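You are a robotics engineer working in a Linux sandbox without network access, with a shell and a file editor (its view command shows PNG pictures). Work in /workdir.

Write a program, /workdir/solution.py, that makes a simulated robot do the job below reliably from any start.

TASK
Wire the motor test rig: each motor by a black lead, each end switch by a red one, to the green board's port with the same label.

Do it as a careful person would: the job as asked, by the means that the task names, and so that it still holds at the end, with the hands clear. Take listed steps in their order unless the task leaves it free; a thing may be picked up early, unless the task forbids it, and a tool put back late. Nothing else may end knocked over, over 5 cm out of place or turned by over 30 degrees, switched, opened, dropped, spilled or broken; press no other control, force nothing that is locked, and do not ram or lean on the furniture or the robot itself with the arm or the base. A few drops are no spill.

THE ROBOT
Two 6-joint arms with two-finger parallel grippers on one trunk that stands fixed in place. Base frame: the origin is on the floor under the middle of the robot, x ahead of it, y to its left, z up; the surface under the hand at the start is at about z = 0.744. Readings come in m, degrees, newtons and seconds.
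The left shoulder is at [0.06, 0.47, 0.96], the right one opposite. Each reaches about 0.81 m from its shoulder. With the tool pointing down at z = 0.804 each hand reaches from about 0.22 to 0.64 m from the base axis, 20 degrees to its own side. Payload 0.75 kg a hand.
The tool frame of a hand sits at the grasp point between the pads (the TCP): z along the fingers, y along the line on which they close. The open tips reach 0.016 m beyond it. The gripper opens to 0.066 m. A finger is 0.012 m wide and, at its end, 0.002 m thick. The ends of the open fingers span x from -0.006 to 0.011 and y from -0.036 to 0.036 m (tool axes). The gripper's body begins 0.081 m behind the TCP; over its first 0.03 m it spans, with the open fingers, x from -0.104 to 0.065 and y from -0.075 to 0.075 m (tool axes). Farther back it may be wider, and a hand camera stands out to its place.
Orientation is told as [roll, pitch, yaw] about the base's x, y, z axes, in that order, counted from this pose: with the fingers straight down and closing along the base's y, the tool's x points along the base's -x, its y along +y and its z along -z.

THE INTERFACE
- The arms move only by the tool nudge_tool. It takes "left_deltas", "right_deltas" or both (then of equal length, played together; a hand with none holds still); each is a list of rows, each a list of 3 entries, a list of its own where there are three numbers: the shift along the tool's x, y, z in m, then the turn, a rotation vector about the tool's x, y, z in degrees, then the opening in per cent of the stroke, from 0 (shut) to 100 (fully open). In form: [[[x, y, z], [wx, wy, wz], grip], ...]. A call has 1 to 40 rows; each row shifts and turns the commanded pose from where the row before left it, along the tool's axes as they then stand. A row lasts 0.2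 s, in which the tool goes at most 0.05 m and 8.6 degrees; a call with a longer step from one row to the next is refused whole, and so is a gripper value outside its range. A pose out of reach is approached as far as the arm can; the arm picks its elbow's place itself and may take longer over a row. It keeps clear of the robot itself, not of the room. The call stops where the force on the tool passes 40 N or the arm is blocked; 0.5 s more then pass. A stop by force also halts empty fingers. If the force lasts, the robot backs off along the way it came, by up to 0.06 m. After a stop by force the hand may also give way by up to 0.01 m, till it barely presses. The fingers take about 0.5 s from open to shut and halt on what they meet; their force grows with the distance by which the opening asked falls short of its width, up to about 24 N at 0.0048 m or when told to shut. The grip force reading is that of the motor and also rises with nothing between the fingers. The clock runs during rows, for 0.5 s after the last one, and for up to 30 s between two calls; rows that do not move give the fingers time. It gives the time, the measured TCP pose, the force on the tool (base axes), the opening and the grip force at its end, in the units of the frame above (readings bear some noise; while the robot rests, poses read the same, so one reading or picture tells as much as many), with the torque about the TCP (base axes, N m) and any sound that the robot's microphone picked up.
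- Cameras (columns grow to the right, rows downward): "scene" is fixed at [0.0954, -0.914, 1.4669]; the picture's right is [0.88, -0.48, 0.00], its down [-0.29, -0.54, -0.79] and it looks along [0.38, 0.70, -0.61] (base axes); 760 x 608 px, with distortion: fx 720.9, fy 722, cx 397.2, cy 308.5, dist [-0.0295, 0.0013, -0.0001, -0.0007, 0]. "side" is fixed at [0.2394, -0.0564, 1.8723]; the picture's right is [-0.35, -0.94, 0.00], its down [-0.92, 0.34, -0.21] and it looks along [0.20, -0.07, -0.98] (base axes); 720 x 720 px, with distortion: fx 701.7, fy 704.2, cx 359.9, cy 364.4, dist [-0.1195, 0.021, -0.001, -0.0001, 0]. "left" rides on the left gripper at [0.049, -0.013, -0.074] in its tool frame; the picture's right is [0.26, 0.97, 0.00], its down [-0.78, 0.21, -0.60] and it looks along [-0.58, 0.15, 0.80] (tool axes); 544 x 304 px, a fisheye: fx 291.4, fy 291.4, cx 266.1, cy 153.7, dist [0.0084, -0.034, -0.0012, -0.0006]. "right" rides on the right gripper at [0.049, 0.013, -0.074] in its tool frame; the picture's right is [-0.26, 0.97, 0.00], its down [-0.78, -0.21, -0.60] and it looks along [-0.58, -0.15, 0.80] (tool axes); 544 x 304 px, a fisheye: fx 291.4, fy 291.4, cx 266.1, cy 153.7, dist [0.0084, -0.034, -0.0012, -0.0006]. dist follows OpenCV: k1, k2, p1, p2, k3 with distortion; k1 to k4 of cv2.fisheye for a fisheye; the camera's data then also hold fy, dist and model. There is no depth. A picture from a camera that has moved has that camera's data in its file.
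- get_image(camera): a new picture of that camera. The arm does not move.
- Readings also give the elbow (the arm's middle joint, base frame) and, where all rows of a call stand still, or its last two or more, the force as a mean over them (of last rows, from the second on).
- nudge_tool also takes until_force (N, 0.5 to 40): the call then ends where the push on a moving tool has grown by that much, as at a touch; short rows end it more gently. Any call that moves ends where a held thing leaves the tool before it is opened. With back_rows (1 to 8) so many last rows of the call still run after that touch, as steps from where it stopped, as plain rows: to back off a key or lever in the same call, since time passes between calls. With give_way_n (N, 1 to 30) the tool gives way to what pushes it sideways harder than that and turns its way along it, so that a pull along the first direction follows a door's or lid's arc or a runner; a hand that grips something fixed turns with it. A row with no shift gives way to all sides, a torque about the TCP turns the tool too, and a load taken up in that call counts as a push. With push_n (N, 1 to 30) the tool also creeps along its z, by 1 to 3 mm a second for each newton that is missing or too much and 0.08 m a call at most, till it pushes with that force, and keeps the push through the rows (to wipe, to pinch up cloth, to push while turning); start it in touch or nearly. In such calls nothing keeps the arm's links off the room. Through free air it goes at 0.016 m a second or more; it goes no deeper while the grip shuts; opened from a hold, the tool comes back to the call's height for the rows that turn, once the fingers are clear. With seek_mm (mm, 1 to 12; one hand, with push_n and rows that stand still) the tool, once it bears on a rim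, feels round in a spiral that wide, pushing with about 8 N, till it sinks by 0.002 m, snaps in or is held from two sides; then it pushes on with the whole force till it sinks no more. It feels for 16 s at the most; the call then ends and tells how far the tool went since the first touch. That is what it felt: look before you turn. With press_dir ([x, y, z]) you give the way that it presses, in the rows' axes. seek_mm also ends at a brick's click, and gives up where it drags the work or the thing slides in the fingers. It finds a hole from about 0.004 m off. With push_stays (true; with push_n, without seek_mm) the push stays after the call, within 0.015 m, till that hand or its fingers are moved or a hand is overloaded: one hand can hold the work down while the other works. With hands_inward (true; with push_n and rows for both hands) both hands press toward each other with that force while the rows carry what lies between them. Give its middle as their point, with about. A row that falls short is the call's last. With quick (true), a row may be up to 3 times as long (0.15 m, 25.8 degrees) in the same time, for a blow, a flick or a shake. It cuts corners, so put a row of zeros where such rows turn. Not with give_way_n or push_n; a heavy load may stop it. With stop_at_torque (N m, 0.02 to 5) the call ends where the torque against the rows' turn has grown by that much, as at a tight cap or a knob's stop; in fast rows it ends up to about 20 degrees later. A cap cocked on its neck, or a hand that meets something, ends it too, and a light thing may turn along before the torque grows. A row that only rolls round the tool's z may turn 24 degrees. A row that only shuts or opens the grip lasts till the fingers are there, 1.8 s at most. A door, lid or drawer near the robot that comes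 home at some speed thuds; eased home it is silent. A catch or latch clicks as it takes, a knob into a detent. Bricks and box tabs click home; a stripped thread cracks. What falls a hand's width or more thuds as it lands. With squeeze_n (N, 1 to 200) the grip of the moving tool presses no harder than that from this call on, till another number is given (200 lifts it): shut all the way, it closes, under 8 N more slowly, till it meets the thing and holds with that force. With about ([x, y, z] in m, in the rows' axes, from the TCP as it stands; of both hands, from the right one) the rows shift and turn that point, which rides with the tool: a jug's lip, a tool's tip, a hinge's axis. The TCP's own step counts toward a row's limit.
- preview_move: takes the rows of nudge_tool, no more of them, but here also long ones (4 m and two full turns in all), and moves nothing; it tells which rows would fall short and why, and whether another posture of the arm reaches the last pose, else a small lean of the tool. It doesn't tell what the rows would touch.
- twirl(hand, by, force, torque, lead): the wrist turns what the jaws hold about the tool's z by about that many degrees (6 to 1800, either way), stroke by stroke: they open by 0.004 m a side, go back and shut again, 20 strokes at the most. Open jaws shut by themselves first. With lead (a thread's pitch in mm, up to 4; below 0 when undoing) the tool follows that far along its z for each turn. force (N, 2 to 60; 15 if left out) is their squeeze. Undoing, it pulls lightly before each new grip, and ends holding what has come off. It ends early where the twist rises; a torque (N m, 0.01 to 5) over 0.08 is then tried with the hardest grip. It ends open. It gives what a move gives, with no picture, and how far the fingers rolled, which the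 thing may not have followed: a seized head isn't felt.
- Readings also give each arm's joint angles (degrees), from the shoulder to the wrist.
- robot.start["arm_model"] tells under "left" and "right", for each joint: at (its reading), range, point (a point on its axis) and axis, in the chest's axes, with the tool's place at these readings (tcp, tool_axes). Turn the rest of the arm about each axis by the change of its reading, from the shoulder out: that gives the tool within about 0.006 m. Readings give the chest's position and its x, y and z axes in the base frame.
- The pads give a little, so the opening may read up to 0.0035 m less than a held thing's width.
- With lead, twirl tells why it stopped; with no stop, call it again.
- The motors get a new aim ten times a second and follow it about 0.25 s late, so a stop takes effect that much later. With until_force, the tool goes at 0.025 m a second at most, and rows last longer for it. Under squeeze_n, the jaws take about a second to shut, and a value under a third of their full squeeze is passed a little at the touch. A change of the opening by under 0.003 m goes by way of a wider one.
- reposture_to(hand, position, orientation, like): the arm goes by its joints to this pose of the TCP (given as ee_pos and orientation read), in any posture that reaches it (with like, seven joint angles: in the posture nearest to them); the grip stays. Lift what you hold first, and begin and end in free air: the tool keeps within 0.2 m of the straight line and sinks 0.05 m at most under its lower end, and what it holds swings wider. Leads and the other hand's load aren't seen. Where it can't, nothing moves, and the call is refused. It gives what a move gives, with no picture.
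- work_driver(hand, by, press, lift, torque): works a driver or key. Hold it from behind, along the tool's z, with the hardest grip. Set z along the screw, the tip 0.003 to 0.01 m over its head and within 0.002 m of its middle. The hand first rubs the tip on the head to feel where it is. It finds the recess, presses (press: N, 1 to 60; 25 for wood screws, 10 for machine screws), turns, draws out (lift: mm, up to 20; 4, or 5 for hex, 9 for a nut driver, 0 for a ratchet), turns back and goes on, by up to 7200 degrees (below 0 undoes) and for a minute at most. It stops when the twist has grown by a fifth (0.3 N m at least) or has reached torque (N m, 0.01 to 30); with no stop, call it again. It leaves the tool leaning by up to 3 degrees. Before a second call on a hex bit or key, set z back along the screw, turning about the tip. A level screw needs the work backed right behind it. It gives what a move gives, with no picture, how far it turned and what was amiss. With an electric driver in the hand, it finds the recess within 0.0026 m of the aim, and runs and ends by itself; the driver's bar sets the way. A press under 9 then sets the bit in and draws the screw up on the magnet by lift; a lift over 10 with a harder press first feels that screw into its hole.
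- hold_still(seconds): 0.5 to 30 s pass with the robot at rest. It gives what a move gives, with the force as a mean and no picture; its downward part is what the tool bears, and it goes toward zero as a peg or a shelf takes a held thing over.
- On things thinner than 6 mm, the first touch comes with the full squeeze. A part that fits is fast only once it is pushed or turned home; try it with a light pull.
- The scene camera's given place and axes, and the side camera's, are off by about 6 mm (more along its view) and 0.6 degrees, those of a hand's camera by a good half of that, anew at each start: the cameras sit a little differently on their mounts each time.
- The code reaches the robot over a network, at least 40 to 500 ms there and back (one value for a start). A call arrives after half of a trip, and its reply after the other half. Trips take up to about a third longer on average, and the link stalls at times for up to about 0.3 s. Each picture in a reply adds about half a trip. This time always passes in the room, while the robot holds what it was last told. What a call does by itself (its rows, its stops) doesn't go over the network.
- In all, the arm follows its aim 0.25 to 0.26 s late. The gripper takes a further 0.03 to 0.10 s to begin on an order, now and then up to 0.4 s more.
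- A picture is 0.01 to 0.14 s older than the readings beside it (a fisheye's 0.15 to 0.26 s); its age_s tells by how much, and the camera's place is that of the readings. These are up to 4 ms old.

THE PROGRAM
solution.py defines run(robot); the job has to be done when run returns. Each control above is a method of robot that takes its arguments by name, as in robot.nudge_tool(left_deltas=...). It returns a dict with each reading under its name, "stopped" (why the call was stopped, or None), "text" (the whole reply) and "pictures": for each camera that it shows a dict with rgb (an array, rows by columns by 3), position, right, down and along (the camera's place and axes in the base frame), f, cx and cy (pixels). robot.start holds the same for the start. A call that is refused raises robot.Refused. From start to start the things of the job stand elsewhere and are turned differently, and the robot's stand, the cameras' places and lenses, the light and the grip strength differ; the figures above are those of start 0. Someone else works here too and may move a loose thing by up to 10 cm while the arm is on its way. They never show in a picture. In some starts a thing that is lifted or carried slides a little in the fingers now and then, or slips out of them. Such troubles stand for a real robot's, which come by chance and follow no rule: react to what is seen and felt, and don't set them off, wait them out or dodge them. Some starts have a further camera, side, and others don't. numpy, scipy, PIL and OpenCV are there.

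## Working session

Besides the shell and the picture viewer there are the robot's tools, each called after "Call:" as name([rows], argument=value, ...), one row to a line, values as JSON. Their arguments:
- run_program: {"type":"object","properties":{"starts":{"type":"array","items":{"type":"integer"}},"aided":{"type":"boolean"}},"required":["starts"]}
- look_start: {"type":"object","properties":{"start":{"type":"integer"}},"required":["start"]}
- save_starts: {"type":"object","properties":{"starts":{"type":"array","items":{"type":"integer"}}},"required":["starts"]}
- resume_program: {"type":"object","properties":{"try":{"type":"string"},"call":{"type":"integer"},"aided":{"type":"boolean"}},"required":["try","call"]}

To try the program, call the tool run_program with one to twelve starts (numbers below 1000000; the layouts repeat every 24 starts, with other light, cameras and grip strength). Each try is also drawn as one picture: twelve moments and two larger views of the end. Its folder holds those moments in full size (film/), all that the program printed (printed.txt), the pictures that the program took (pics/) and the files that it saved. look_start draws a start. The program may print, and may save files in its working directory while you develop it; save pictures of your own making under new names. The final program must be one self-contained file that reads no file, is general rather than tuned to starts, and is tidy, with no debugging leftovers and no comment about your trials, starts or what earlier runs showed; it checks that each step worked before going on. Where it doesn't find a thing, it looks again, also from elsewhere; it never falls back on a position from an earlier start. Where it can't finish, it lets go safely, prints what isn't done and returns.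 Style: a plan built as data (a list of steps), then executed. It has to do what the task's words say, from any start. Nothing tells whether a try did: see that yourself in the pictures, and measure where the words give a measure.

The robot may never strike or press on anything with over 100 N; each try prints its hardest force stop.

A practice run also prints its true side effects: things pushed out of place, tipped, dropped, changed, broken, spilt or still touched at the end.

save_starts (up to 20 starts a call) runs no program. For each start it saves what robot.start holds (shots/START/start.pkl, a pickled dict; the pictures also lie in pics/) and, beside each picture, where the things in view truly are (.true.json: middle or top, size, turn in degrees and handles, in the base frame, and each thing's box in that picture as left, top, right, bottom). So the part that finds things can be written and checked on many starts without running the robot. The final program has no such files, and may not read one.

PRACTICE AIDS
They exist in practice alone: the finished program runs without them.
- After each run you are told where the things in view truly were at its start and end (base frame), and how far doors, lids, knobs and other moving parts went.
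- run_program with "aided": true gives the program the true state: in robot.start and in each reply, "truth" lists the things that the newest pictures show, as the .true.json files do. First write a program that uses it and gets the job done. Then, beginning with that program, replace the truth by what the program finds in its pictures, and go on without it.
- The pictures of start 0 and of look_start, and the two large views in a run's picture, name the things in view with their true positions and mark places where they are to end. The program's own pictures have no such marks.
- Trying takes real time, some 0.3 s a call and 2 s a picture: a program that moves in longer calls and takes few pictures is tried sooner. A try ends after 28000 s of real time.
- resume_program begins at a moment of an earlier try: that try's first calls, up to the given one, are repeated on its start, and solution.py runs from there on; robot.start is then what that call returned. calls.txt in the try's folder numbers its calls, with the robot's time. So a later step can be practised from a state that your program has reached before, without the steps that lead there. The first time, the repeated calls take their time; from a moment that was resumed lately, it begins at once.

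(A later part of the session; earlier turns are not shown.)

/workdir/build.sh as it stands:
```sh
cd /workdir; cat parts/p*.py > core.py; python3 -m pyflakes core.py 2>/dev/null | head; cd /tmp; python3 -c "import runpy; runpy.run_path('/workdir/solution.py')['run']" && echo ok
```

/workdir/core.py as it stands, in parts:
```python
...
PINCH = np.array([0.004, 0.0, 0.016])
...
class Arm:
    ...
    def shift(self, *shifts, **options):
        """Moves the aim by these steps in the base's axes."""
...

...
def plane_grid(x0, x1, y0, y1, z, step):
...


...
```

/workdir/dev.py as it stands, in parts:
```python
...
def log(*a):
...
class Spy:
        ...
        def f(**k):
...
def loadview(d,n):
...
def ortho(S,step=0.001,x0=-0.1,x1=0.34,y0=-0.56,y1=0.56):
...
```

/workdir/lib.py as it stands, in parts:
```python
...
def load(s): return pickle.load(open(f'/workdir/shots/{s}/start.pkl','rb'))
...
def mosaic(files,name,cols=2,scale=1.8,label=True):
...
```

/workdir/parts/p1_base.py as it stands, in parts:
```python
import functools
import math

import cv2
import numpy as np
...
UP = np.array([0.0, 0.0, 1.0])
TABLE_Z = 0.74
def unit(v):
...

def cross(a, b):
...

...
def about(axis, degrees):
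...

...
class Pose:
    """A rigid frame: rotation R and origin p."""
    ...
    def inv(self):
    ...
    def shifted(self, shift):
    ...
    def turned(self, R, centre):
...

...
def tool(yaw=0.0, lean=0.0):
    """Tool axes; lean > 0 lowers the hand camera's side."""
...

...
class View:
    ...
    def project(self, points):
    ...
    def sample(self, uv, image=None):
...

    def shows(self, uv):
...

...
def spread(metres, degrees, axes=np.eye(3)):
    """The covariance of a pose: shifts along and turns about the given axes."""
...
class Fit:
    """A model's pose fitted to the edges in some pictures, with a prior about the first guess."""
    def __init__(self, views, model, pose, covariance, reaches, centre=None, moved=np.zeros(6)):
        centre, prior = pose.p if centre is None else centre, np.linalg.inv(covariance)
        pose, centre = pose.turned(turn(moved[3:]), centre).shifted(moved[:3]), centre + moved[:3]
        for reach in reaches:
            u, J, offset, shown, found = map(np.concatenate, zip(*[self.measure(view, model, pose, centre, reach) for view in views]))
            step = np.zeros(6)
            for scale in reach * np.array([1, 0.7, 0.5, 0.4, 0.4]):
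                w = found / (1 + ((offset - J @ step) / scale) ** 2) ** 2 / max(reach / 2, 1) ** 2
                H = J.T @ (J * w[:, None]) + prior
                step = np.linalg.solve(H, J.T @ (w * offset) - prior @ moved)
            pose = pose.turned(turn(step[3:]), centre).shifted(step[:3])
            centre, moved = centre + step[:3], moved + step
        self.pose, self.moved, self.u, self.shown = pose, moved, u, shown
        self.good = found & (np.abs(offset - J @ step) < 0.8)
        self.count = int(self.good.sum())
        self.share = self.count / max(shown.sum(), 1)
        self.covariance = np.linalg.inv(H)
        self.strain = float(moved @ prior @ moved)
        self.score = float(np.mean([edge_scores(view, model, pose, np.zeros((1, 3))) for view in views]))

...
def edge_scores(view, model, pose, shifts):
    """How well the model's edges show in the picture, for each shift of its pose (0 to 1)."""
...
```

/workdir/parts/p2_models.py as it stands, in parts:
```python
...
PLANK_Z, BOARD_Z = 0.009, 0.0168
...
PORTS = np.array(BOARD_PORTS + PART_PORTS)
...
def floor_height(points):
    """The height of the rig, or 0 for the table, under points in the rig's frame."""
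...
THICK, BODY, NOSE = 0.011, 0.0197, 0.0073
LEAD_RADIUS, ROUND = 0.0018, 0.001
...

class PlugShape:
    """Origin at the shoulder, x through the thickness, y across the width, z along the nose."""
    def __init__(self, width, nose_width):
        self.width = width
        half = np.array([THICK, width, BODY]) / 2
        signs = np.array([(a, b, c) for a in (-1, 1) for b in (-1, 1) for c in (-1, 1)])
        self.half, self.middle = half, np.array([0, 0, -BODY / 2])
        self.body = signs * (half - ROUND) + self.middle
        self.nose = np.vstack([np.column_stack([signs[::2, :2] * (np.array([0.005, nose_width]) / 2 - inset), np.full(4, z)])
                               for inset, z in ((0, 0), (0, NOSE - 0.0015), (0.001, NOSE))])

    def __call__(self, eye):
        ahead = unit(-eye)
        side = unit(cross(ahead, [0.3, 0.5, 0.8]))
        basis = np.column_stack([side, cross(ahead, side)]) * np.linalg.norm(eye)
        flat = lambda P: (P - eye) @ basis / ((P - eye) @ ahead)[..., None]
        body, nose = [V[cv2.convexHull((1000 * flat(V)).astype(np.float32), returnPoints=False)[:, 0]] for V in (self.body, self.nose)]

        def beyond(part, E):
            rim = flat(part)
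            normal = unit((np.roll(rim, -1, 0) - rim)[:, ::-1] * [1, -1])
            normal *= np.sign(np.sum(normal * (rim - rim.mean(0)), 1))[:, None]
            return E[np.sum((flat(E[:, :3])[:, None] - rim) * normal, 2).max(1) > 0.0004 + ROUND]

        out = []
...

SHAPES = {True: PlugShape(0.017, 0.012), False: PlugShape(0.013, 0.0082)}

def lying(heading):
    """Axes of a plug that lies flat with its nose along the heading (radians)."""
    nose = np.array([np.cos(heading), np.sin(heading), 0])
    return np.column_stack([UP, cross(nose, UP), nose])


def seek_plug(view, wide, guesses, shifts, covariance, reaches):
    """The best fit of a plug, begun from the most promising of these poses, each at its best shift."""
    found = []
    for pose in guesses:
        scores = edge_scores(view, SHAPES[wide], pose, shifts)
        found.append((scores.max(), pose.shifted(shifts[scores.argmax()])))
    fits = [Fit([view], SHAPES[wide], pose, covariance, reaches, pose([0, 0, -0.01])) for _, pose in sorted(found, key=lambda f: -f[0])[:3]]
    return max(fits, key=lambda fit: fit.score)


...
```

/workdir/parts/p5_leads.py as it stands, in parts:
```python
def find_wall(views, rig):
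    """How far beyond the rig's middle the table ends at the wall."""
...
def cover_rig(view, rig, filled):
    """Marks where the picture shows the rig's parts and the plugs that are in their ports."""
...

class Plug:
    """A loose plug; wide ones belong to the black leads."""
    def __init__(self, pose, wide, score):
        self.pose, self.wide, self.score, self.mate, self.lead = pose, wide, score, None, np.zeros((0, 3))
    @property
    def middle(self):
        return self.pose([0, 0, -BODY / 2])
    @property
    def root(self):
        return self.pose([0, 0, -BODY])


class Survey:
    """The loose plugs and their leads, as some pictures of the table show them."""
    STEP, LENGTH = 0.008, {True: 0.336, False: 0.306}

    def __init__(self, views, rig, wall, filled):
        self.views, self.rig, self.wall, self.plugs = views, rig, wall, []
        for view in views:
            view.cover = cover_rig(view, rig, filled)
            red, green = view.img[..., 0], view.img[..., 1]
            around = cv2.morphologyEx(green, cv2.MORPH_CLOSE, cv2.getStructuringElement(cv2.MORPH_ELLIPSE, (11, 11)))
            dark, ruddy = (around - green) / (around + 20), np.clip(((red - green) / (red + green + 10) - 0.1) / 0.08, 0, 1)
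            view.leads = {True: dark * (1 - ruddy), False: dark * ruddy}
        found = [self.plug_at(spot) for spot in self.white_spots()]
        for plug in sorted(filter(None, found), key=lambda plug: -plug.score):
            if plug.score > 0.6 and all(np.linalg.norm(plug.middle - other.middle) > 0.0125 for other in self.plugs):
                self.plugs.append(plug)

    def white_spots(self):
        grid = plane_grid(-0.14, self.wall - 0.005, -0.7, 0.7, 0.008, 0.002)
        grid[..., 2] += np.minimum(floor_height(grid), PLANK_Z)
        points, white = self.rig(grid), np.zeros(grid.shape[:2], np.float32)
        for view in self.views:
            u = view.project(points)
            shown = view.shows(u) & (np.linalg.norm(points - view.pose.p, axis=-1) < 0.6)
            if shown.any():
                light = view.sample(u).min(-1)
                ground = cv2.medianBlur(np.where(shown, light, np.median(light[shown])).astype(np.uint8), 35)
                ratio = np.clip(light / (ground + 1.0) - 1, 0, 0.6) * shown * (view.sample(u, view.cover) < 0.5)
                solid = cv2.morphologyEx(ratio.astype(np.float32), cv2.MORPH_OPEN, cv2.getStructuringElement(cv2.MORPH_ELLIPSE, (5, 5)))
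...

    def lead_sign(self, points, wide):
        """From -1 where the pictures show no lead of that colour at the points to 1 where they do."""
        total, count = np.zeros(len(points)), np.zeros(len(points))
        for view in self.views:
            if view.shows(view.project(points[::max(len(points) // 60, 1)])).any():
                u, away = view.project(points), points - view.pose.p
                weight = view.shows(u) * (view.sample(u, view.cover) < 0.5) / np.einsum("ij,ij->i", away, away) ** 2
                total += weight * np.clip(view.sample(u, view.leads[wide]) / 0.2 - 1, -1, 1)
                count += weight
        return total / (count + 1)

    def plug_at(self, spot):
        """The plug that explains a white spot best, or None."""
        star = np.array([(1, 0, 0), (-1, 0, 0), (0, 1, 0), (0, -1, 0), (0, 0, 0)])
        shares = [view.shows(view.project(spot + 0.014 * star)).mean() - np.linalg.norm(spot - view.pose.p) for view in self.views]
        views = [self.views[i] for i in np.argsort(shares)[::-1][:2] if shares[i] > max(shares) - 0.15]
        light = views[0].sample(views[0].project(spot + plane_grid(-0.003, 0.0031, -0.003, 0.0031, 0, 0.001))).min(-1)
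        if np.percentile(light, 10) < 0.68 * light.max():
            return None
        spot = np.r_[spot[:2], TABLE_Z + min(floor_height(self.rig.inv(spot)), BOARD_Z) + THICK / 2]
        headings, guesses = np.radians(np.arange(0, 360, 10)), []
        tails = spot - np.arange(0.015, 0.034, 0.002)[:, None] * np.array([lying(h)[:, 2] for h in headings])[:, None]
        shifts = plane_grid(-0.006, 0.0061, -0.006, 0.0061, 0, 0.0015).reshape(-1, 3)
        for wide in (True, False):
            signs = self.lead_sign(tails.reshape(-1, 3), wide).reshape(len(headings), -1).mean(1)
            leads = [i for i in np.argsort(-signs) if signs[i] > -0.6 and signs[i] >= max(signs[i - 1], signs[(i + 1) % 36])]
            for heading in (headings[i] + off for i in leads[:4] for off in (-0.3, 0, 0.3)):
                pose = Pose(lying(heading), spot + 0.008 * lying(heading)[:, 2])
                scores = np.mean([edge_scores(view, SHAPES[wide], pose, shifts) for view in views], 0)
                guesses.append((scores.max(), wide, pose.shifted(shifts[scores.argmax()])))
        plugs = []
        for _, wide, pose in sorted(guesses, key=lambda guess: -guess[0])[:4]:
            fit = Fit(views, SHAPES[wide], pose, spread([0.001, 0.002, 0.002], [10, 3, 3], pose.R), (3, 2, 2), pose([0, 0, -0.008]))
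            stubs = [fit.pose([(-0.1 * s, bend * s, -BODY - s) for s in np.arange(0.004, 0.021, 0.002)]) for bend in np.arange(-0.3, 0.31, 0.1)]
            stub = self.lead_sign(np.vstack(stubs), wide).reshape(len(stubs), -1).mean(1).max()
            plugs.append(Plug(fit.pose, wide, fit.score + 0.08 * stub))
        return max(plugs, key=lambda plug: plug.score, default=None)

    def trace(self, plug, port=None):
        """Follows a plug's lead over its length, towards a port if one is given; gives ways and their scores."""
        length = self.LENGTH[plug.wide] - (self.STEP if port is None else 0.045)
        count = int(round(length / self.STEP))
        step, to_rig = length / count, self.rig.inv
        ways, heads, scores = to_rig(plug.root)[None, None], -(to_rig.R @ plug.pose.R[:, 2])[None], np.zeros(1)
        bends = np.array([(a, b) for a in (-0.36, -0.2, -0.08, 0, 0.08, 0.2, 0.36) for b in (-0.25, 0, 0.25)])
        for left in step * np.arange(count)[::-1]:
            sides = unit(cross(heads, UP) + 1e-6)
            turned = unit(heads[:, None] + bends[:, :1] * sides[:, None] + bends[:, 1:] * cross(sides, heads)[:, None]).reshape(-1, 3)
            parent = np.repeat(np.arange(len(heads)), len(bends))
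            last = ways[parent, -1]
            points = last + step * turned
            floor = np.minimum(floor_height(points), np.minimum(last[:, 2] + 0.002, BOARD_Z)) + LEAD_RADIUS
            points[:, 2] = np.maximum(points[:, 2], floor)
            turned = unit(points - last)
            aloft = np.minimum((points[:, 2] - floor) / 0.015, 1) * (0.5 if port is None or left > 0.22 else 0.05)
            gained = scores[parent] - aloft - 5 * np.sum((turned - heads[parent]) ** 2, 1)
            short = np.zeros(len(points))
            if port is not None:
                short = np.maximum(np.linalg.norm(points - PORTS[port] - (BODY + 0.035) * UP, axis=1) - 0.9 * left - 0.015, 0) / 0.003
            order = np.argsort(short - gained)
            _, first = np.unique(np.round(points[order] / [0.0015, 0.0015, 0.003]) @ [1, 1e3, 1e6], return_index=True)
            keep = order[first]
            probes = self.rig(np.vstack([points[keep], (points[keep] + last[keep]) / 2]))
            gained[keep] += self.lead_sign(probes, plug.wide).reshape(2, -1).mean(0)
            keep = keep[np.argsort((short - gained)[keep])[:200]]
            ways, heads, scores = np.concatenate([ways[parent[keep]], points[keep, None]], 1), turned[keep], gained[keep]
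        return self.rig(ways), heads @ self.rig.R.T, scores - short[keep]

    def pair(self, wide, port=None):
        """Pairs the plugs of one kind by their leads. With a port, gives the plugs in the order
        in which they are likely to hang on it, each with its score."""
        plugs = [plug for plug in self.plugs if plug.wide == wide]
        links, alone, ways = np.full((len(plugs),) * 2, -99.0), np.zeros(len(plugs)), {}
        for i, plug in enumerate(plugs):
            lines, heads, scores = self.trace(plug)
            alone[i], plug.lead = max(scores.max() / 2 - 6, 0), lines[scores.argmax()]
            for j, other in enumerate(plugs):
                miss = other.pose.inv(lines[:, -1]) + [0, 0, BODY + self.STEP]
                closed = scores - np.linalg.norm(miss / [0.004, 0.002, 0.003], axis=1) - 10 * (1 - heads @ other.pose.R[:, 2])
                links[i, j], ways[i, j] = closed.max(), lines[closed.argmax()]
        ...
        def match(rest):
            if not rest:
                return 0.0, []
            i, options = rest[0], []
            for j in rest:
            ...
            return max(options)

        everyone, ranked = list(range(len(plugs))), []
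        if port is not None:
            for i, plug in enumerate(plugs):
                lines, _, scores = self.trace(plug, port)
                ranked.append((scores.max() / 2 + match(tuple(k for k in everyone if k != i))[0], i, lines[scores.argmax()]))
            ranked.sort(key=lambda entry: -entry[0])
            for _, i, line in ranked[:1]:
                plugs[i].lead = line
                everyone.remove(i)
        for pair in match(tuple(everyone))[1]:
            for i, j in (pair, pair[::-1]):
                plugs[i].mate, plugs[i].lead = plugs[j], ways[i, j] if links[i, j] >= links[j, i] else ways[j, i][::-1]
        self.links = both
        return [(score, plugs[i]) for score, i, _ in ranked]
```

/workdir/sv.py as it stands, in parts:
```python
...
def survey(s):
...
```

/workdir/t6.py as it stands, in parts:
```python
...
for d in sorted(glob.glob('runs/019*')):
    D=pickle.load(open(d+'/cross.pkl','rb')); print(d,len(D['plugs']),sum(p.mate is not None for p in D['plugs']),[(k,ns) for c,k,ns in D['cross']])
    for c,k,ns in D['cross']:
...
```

View /workdir/v/m.png

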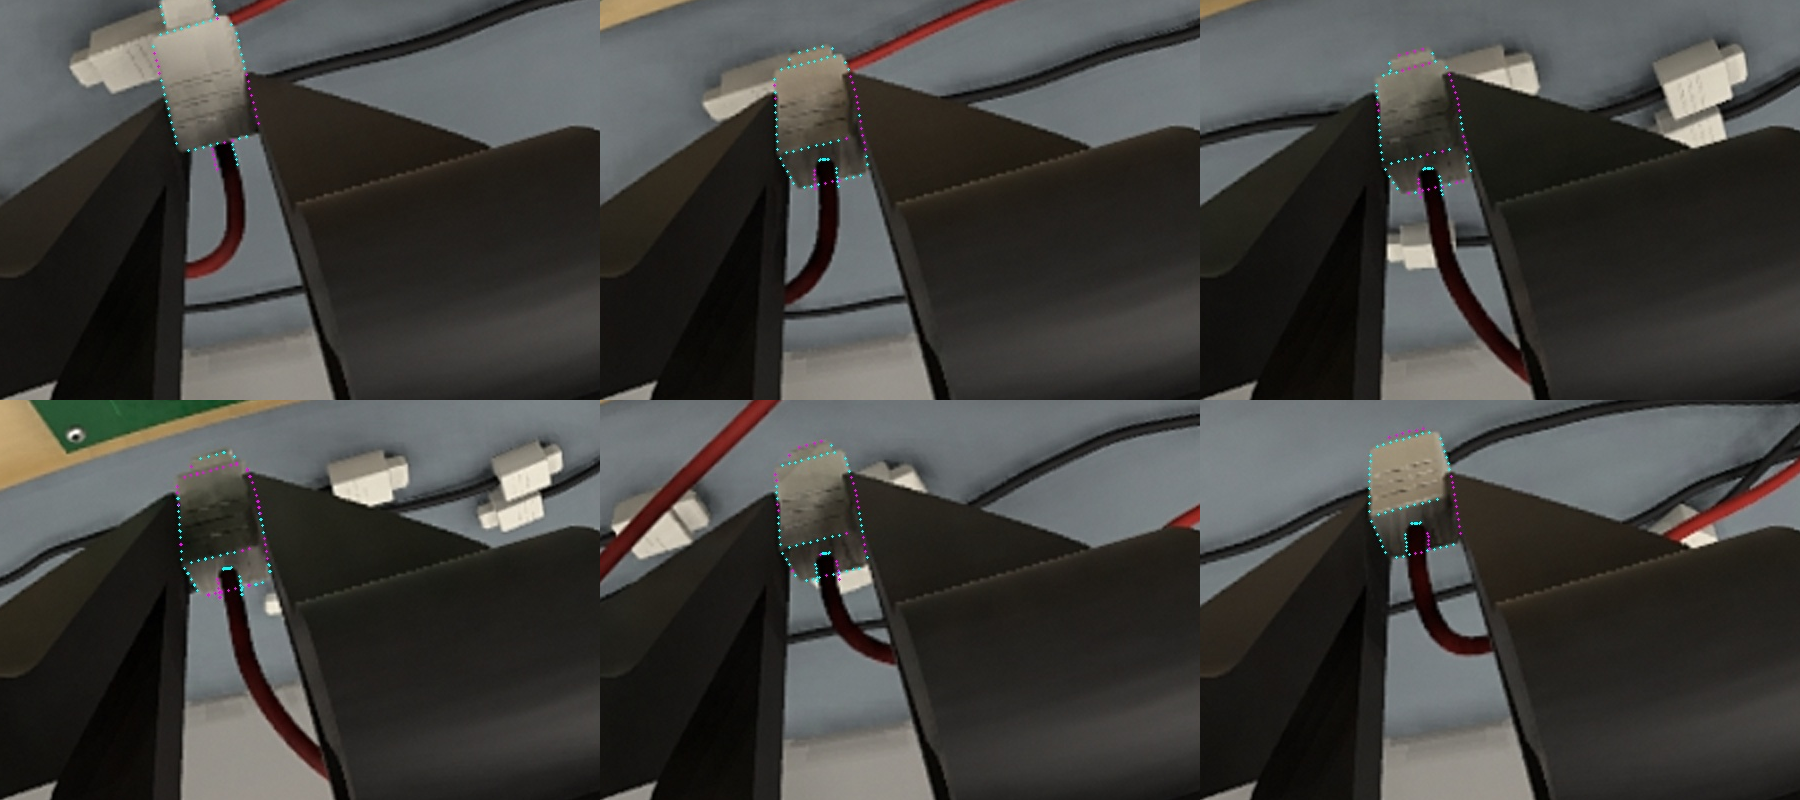

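```bash
cd /workdir
cp -r parts old/parts_ctx3
python3 - <<'E'
import re
p='parts/p2_models.py'; s=open(p).read()
a=s.index('class PlugShape:'); b=s.index('    def __call__(self, eye):')
s=s[:a]+'''class PlugShape:
    """A plug as it lies, flat or on its edge: origin at the shoulder, x up, y across, z along the nose.

    Wide plugs belong to the black leads. Called with an eye's place, it gives the edges seen from there."""
    def __init__(self, wide, on_edge):
        self.wide, self.on_edge = wide, on_edge
        sizes = np.array([(THICK, 0.017), (0.005, 0.012)] if wide else [(THICK, 0.013), (0.005, 0.0082)])
        (self.thick, self.width), self.nose_size = sizes[:, ::-1] if on_edge else sizes
        signs = np.array([(a, b, c) for a in (-1, 1) for b in (-1, 1) for c in (-1, 1)])
        self.half, self.middle = np.array([self.thick, self.width, BODY]) / 2, np.array([0, 0, -BODY / 2])
        self.body = signs * (self.half - ROUND) + self.middle
        self.nose = np.vstack([np.column_stack([signs[::2, :2] * (self.nose_size / 2 - inset), np.full(4, z)])
                               for inset, z in ((0, 0), (0, NOSE - 0.0015), (0.001, NOSE))])
        self.points = np.vstack([self.body, self.nose])
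        self.top = np.array([(self.thick / 2, y, z) for y in np.linspace(-0.4, 0.4, 4) * self.width for z in np.linspace(-0.018, -0.002, 5)])

'''+s[b:]
a=s.index('SHAPES = {'); b=s.index('def lying(')
s=s[:a]+'SHAPES = {(wide, on_edge): PlugShape(wide, on_edge) for wide in (True, False) for on_edge in (False, True)}\n\n\n'+s[b:]
a=s.index('def seek_plug(')
s=s[:a]+'''def seek_plug(view, shape, guesses, shifts, covariance, reaches):
    """The best fit of a plug, begun from the most promising of these poses, each at its best shift."""
    found = []
    for pose in guesses:
        scores = edge_scores(view, shape, pose, shifts)
        found.append((scores.max(), pose.shifted(shifts[scores.argmax()])))
    fits = [Fit([view], shape, pose, covariance, reaches, pose([0, 0, -0.01])) for _, pose in sorted(found, key=lambda f: -f[0])[:3]]
    return max(fits, key=lambda fit: fit.score)


def plug_in_hand(view, shape, guess, slide, swing):
    """Seeks the held plug round a guess in the tool's frame, slid and swung by up to so much."""
    view.blocked = view.rim
    steps = np.arange(-slide, slide + 1e-4, 0.0006)
    shifts = np.array([(x, 0, z) for x in steps for z in steps]) @ view.tool.R.T
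    guesses = [view.tool @ guess.turned(about(1, a), PINCH) for a in np.arange(-swing, swing + 1, 4)]
    return seek_plug(view, shape, guesses, shifts, spread([0.001, 0.0004, 0.001], [1.5, 4, 1.5], view.tool.R), (3, 2, 2))


def plug_at_rest(view, shape, guess, within):
    """Seeks a lying plug round a guess: as it was thought to lie, else rolled over or tilted."""
    shifts, middle = plane_grid(-within, within, -within, within, 0, 0.0009).reshape(-1, 3), guess([0, 0, -0.01])
    other, fits = SHAPES[shape.wide, not shape.on_edge], []
    for model, doubt in ((shape, 0), (other, 0.03)):
        guesses = [guess.turned(about(2, a), middle).shifted((model.thick - shape.thick) / 2 * UP) for a in np.arange(-1, 1.1, 0.5) * within * 1300]
        fits.append((seek_plug(view, model, guesses, shifts, spread([0.0015, 0.002, 0.002], [6, 5, 5], guess.R), (6, 4, 3, 2, 2)), doubt))
        if fits[0][0].score > 0.8:
            break
    if max(fit.score for fit, _ in fits) < 0.65:
        guesses = [guess.turned(guess.R @ about(1, a) @ about(2, b) @ guess.R.T, middle).shifted(0.00015 * max(abs(a), abs(b)) * UP)
                   for a in (-35, -18, 0, 18, 35) for b in (-25, 0, 25)]
        fits += [(seek_plug(view, model, guesses, shifts, spread(0.003, 10), (8, 6, 4, 3, 2, 2)), 0.04) for model in (shape, other)]
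    return max(fits, key=lambda entry: entry[0].score - entry[1])[0]
'''
open(p,'w').write(s)
p='parts/p1_base.py'; s=open(p).read()
s=s.replace("self.pose, self.moved, self.u, self.shown = pose, moved, u, shown","self.model, self.pose, self.moved, self.u, self.shown = model, pose, moved, u, shown")
s=s.replace("import functools\nimport math\n","import functools\nimport itertools\nimport math\n")
open(p,'w').write(s)

p='parts/p5_leads.py'; s=open(p).read()
a=s.index('class Plug:'); b=s.index('    def lead_sign(')
s=s[:a]+'''class Plug:
    """A loose plug, with its lead's line and the plug at the other end where these are known."""
    def __init__(self, pose, shape, score=0.0):
        self.pose, self.shape, self.score, self.wide = pose, shape, score, shape.wide
        self.mate, self.lead, self.buried = None, np.zeros((0, 3)), 0.0

    @property
    def middle(self):
        return self.pose([0, 0, -BODY / 2])

    @property
    def root(self):
        return self.pose([0, 0, -BODY])


def finely(line, step=0.001):
    """Points at even steps along a line."""
    run = np.r_[0, np.cumsum(np.linalg.norm(np.diff(line, axis=0), axis=1))]
    return np.column_stack([np.interp(np.arange(0, run[-1], step), run, axis) for axis in line.T])


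def break_in(view, lead, point):
    """How much a lead's look changes near a point: little where it lies on top, much where it is crossed."""
    line = finely(lead, 0.0005) * [1, 1, 0] + point[2] * UP
    at = np.linalg.norm(line - point, axis=1).argmin()
    part = np.arange(max(at - 56, 3), min(at + 57, len(line) - 3))
    s = (part - at) / 56
    smooth = np.polynomial.polynomial.polyval(s, np.polynomial.polynomial.polyfit(s, line[part], 2)).T
    sideways, offsets = cross(unit(np.gradient(smooth, axis=0)), UP), np.arange(-40, 41) * 0.00025
    u = view.project(smooth[:, None] + offsets[:, None] * sideways[:, None])
    strip, shown = np.log(view.sample(u) + 10), view.shows(u[:, 40])
    if shown.mean() < 0.7:
        return np.nan
    band = np.clip((np.abs(np.arange(-11, 12)) - 7.0) / 1.5, -0.6, 1)
    likeness = cv2.filter2D(strip[..., 1], -1, (band - band.mean())[None])
    bends = np.array(list(itertools.product(range(-12, 13), range(-12, 13, 2), range(-8, 9, 2))))
    courses = np.round(40 + bends @ [s ** 0, s, s * s]).astype(int)
    rows = np.arange(len(s))
    course = courses[(likeness[rows, courses].mean(1) - 0.002 * np.abs(bends).sum(1)).argmax()]
    colour = cv2.blur(cv2.blur(strip, (5, 1))[rows, course], (1, 3))[shown]
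    usual = np.median(colour[np.abs(s[shown]) > 0.4], 0)
    return float(np.linalg.norm(colour - usual, axis=1)[np.abs(s[shown]) < 0.5].max(initial=0))


class Survey:
    """The loose plugs and their leads, as some pictures of the table show them."""
    STEP, LENGTH = 0.008, {True: 0.336, False: 0.306}

    def __init__(self, views, rig, wall, filled):
        self.views, self.rig, self.wall, self.plugs = views, rig, wall, []
        for view in views:
            view.cover = cover_rig(view, rig, filled)
            red, green = view.img[..., 0], view.img[..., 1]
            around = cv2.morphologyEx(green, cv2.MORPH_CLOSE, cv2.getStructuringElement(cv2.MORPH_ELLIPSE, (11, 11)))
            dark, ruddy = (around - green) / (around + 20), np.clip(((red - green) / (red + green + 10) - 0.1) / 0.08, 0, 1)
            view.leads = {True: dark * (1 - ruddy), False: dark * ruddy}
        points, white = self.whiteness()
        tried = np.zeros((0, 3))
        for _ in range(2):
            soft = cv2.GaussianBlur(white, (0, 0), 2.0)
            peaks = (soft > 0.13) & (soft == cv2.dilate(soft, np.ones((7, 7))))
            spots = points[peaks][np.argsort(-soft[peaks] * np.where(rig.inv(points[peaks])[:, 0] < 0.02, 0.5, 1))]
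            spots = [spot for spot in spots if np.linalg.norm(tried - spot, axis=1).min(initial=1) > 0.003][:24]
            tried = np.vstack([tried] + spots)
            for plug in sorted(filter(None, map(self.plug_at, spots)), key=lambda plug: -plug.score):
                if plug.score > 0.6 and all(np.linalg.norm(plug.middle - other.middle) > 0.0115 for other in self.plugs):
                    self.plugs.append(plug)
                    _, y, z = np.moveaxis(plug.pose.inv(points), -1, 0)
                    white[(np.abs(y) < plug.shape.width / 2 + 0.003) & (z > -BODY - 0.003) & (z < NOSE + 0.003)] = 0

    def whiteness(self):
        """A map of the table that shows where something solid is lighter than its ground."""
        grid = plane_grid(-0.14, self.wall - 0.005, -0.7, 0.7, 0.008, 0.002)
        grid[..., 2] += np.minimum(floor_height(grid), PLANK_Z)
        points, white = self.rig(grid), np.zeros(grid.shape[:2], np.float32)
        for view in self.views:
            u = view.project(points)
            shown = view.shows(u) & (np.linalg.norm(points - view.pose.p, axis=-1) < 0.6)
            if shown.any():
                light = view.sample(u).min(-1)
                ground = cv2.medianBlur(np.where(shown, light, np.median(light[shown])).astype(np.uint8), 35)
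                ratio = np.clip(light / (ground + 1.0) - 1, 0, 0.6) * shown * (view.sample(u, view.cover) < 0.5)
                white = np.maximum(white, cv2.morphologyEx(ratio.astype(np.float32), cv2.MORPH_OPEN, cv2.getStructuringElement(cv2.MORPH_ELLIPSE, (5, 5))))
        return points, white

'''+s[b:]
a=s.index('    def plug_at('); b=s.index('    def trace(')
s=s[:a]+'''    def best_views(self, point):
        star = np.array([(1, 0, 0), (-1, 0, 0), (0, 1, 0), (0, -1, 0), (0, 0, 0)])
        shares = [view.shows(view.project(point + 0.014 * star)).mean() - np.linalg.norm(point - view.pose.p) for view in self.views]
        return [self.views[i] for i in np.argsort(shares)[::-1][:2] if shares[i] > max(shares) - 0.15]

    def plug_at(self, spot):
        """The plug that explains a white spot best, or None."""
        views = self.best_views(spot)
        light = views[0].sample(views[0].project(spot + plane_grid(-0.002, 0.0021, -0.002, 0.0021, 0, 0.001))).min(-1)
        if np.percentile(light, 10) < 0.65 * light.max():
            return None
        spot = np.r_[spot[:2], TABLE_Z + min(floor_height(self.rig.inv(spot)), BOARD_Z)]
        headings, guesses = np.radians(np.arange(0, 360, 10)), []
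        tails = spot + 0.005 * UP - np.arange(0.015, 0.034, 0.002)[:, None] * np.array([lying(h)[:, 2] for h in headings])[:, None]
        shifts = plane_grid(-0.006, 0.0061, -0.006, 0.0061, 0, 0.0015).reshape(-1, 3)
        for wide in (True, False):
            signs = self.lead_sign(tails.reshape(-1, 3), wide).reshape(len(headings), -1).mean(1)
            leads = [i for i in np.argsort(-signs) if signs[i] > -0.6 and signs[i] >= max(signs[i - 1], signs[(i + 1) % 36])]
            for i, off, on_edge in itertools.product(leads[:4], (-0.3, 0, 0.3), (False, True)):
                shape, R = SHAPES[wide, on_edge], lying(headings[i] + off)
                pose = Pose(R, spot + R @ [shape.thick / 2, 0, 0.008])
                scores = np.mean([edge_scores(view, shape, pose, shifts) for view in views], 0)
                guesses.append((scores.max(), shape, pose.shifted(shifts[scores.argmax()])))
        plugs = []
        for _, shape, pose in sorted(guesses, key=lambda guess: -guess[0])[:5]:
            fit = Fit(views, shape, pose, spread([0.001, 0.002, 0.002], [10, 3, 3], pose.R), (3, 2, 2), pose([0, 0, -0.008]))
            stubs = [fit.pose([(-0.1 * s, bend * s, -BODY - s) for s in np.arange(0.004, 0.021, 0.002)]) for bend in np.arange(-0.3, 0.31, 0.1)]
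            stub = self.lead_sign(np.vstack(stubs), shape.wide).reshape(len(stubs), -1).mean(1).max()
            top = np.median(views[0].sample(views[0].project(fit.pose(shape.top))), 0)
            plugs.append(Plug(fit.pose, shape, fit.score + 0.08 * stub - 0.015 * shape.on_edge - 2 * max(0.78 - top.min() / top.max(), 0)))
        return max(plugs, key=lambda plug: plug.score, default=None)

'''+s[b:]
s=s.replace('''    def pair(self, wide, port=None):
        """Pairs the plugs of one kind by their leads. With a port, gives the plugs in the order
        in which they are likely to hang on it, each with its score."""
''','''    def pair(self, wide, port=None, bystanders=()):
        """Pairs the plugs of one kind by their leads. With a port, gives the plug that hangs on it, or None.

        A plug that lies where one of another lead lay before is believed only if its lead shows well."""
''')
a=s.index('        everyone, ranked = '); 
s=s[:a]+'''        everyone, ranked = list(range(len(plugs))), []
        for i, plug in enumerate(plugs if port is not None else ()):
            if np.linalg.norm(plug.root - self.rig(PORTS[port])) < self.LENGTH[wide] + 0.02:
                lines, _, scores = self.trace(plug, port)
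                doubt = 12 * any(np.linalg.norm(plug.middle - spot) < 0.008 for spot in bystanders)
                own = max(scores.max() / 2, alone[i]) - doubt
                ranked.append((own + match(tuple(k for k in everyone if k != i))[0] - match(tuple(everyone))[0], i, lines[scores.argmax()]))
        self.ranked = [(score, plugs[i]) for score, i, _ in sorted(ranked, key=lambda entry: -entry[0])]
        score, found, line = max(ranked, key=lambda entry: entry[0], default=(-99, None, None))
        if score > -7:
            plugs[found].lead = line
            everyone.remove(found)
        for pair in match(tuple(everyone))[1]:
            for i, j in (pair, pair[::-1]):
                plugs[i].mate, plugs[i].lead = plugs[j], ways[i, j] if links[i, j] >= links[j, i] else ways[j, i][::-1]
        return plugs[found] if score > -7 else None

    def leads(self):
        """One plug of each lead."""
        return [plug for i, plug in enumerate(self.plugs) if plug.mate not in self.plugs[:i]]

    def crossings(self):
        """Where two leads meet: the point and a plug of each."""
        for a, b in itertools.combinations(self.leads(), 2):
            A, B = finely(a.lead), finely(b.lead)
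            gaps = np.linalg.norm(A[:, None, :2] - B[:, :2], axis=2).min(1)
            while gaps.min() < 0.002:
                point = np.r_[A[gaps.argmin(), :2], TABLE_Z + 0.005]
                gaps[np.linalg.norm(A - point, axis=1) < 0.06] = 1
                yield point, a, b

    def bury(self, plug, depth):
        for end in filter(None, (plug, plug.mate)):
            end.buried += depth

    def bury_under_plugs(self):
        """Marks the leads on which another lead's plug lies."""
        for lead, plug in itertools.product(self.leads(), self.plugs):
            if plug not in (lead, lead.mate):
                _, y, z = plug.pose.inv(finely(lead.lead)).T
                self.bury(lead, 0.4 * np.any((np.abs(y) < plug.shape.width / 2 - 0.002) & (z > -BODY) & (z < 0.003)))

    def lead_points(self, x0, x1):
        """Points on any lead, wired or loose, that lies low between these x of the rig."""
        points = self.rig(plane_grid(x0, x1, -0.33, 0.33, 0.004, 0.002).reshape(-1, 3))
        return points[np.maximum(self.lead_sign(points, True), self.lead_sign(points, False)) > 0.3]
'''
open(p,'w').write(s)
E
cat > sets.py <<'E'
from sv import *
def surveyed(s):
    if s<12: d=survey(s); return d['views'],d['cal'].rig()
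    d=f'/workdir/runs/019_start{s}'; D=pickle.load(open(d+'/cross.pkl','rb')); V=[loadview(d,n) for n in D['views']]; return V,V[-1].rigpose
E
cat > t2.py <<'E'
from sets import *
from dev import loadview
import sets; sets.loadview=loadview
import sys
ims=[]
for s in map(int,sys.argv[1:]):
    V,rig=surveyed(s); t=time.time(); wall=find_wall(V,rig); S=Survey(V,rig,wall,[]); t1=time.time(); S.pair(False); S.pair(True); t2=time.time(); S.bury_under_plugs()
    cr=[]
    for c,a,b in S.crossings():
        v=S.best_views(c)[0]; x=f"{'rB'[a.wide]}{S.plugs.index(a)}:{break_in(v,a.lead,c):.2f}/{'rB'[b.wide]}{S.plugs.index(b)}:{break_in(v,b.lead,c):.2f}"
        d=f'/workdir/runs/019_start{s}'
        if os.path.exists(d):
            for c2,k,ns in pickle.load(open(d+'/cross.pkl','rb'))['cross']:
                for n in ns if np.linalg.norm(c2-c)<0.03 else []:
                    v=loadview(d,n); x+=f" close {break_in(v,a.lead,c):.2f}/{break_in(v,b.lead,c):.2f}"
        cr.append(x)
    print(s,f'n={len(S.plugs)} wide={sum(p.wide for p in S.plugs)} mated={sum(p.mate is not None for p in S.plugs)} min {min(p.score for p in S.plugs):.2f} edge',[k for k,p in enumerate(S.plugs) if p.shape.on_edge],'buried',[k for k,p in enumerate(S.plugs) if p.buried],f'{t1-t:.1f}s {t2-t1:.1f}s',cr,flush=True)
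    im=ortho(S,0.0012,x0=0.02)
    for q in rig.inv(S.lead_points(0.083,0.105)): im[int((0.34-q[0])/0.0012),int((0.56-q[1])/0.0012)]=(255,0,255)
    cv2.putText(im,str(s),(5,20),0,0.7,(255,255,255),2); cv2.imwrite(f'v/o{s}.png',im[...,::-1])
E
sh build.sh; export OMP_NUM_THREADS=1; (python3 t2.py 0 1 2 3 4 5 6 7 8 9 > /tmp/a.txt 2>&1 &  python3 t2.py 10 11 12 13 14 16 17 20 21 22 > /tmp/b.txt 2>&1; wait); cat /tmp/a.txt /tmp/b.txt
```

```text
ok
0 n=12 wide=8 mated=12 min 0.84 edge [] buried [] 24.1s 2.5s ['B1:0.24/r3:0.88', 'B2:0.90/r10:0.61', 'B4:0.39/r10:0.91']
1 n=12 wide=8 mated=12 min 0.81 edge [] buried [] 20.3s 2.3s ['B0:0.32/r9:0.64', 'B3:0.65/r7:0.56']
2 n=12 wide=8 mated=12 min 0.72 edge [] buried [] 22.5s 2.0s ['B0:0.27/r8:0.89', 'B1:0.25/r2:0.86']
3 n=12 wide=8 mated=12 min 0.78 edge [] buried [] 18.5s 2.1s ['B1:0.56/B2:0.44 close 0.61/0.19 close 1.01/0.26', 'B4:0.99/r6:0.71 close 1.18/0.32']
4 n=12 wide=8 mated=12 min 0.80 edge [] buried [] 20.9s 2.5s ['B0:0.88/r7:0.30', 'B4:0.38/r10:0.53']
5 n=12 wide=8 mated=12 min 0.77 edge [] buried [] 24.0s 2.7s ['B0:0.92/r10:0.59', 'B5:0.89/r8:0.38']
6 n=13 wide=8 mated=12 min 0.62 edge [] buried [] 37.3s 3.7s []
7 n=12 wide=8 mated=12 min 0.72 edge [] buried [] 28.1s 2.8s ['B4:0.48/B5:0.39']
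8 n=12 wide=8 mated=12 min 0.73 edge [] buried [] 25.0s 2.9s ['B2:0.64/B5:0.43']
9 n=12 wide=8 mated=12 min 0.76 edge [9, 10, 11] buried [] 21.6s 2.8s []
10 n=13 wide=9 mated=12 min 0.61 edge [11, 12] buried [] 24.3s 2.7s ['B0:0.27/r9:0.80']
11 n=12 wide=8 mated=12 min 0.85 edge [] buried [] 21.2s 2.2s []
12 n=12 wide=8 mated=12 min 0.75 edge [11] buried [5, 7, 10, 11] 21.2s 2.2s ['r5:0.38/r10:0.36 close 0.30/0.39']
13 n=12 wide=8 mated=12 min 0.80 edge [] buried [5, 10] 21.0s 2.2s ['B0:0.53/r5:1.14 close 0.58/1.89 close 0.29/1.92', 'B3:0.52/r5:1.15 close 1.35/2.12 close 1.38/2.04']
14 n=13 wide=8 mated=12 min 0.61 edge [11] buried [] 22.5s 2.6s ['B0:0.44/B2:0.32 close 0.59/0.85 close 0.37/0.73', 'B0:0.37/r7:0.79 close 0.40/1.27']
16 n=12 wide=8 mated=12 min 0.79 edge [] buried [] 29.6s 2.8s ['B1:0.76/r4:0.46 close 1.35/0.17']
17 n=12 wide=8 mated=12 min 0.81 edge [] buried [] 32.4s 3.3s ['B1:0.28/r6:0.51 close 0.38/1.28', 'r7:1.02/B8:0.27 close 1.08/0.19']
20 n=12 wide=8 mated=12 min 0.76 edge [] buried [7, 8] 28.6s 3.0s []
21 n=12 wide=8 mated=12 min 0.81 edge [] buried [] 33.3s 2.8s []
22 n=12 wide=8 mated=12 min 0.81 edge [] buried [] 22.8s 3.0s ['B0:0.64/r9:0.52 close 1.17/0.71', 'B0:0.34/r9:0.35 close 0.12/0.50']
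```

```bash
cd /workdir; nproc; cat > /tmp/prof.py <<'E'
import sys; sys.path.insert(0,'/workdir')
from sets import *
import cProfile,pstats
V,rig=surveyed(3)
cProfile.run('S=Survey(V,rig,0.322,[])','/tmp/o.prof'); pstats.Stats('/tmp/o.prof').sort_stats('cumtime').print_stats(16)
E
python3 /tmp/prof.py | cut -c1-130 | tail -24; python3 -c "
from lib import *
mosaic(['v/o%d.png'%s for s in (6,10,14,12,9,22,1,2)],'m',cols=2,scale=1,label=False)"
```

```text
2
         3002444 function calls (3002407 primitive calls) in 26.040 seconds

   Ordered by: cumulative time
   List reduced from 219 to 16 due to restriction <16>

   ncalls  tottime  percall  cumtime  percall filename:lineno(function)
        1    0.000    0.000   26.040   26.040 {built-in method builtins.exec}
        1    0.002    0.002   26.040   26.040 <string>:1(<module>)
        1    0.060    0.060   26.037   26.037 /workdir/core.py:685(__init__)
    51/14    0.003    0.000   25.274    1.805 {built-in method builtins.sorted}
       39    0.105    0.003   25.272    0.648 /workdir/core.py:738(plug_at)
     2250    2.339    0.001   17.168    0.008 /workdir/core.py:271(__call__)
     1440    0.768    0.001   15.869    0.011 /workdir/core.py:175(edge_scores)
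      165    0.237    0.001   10.424    0.063 /workdir/core.py:146(__init__)
      810    0.161    0.000    7.655    0.009 /workdir/core.py:166(measure)
    23783    1.909    0.000    6.951    0.000 /workdir/core.py:278(beyond)
    39168    1.681    0.000    2.760    0.000 /workdir/core.py:186(edge)
    13764    2.656    0.000    2.661    0.000 /workdir/core.py:74(project)
   101673    1.354    0.000    2.292    0.000 /workdir/core.py:12(unit)
   247869    2.066    0.000    2.066    0.000 {method 'reduce' of 'numpy.ufunc' objects}
    41578    1.739    0.000    1.799    0.000 /workdir/core.py:16(cross)
```

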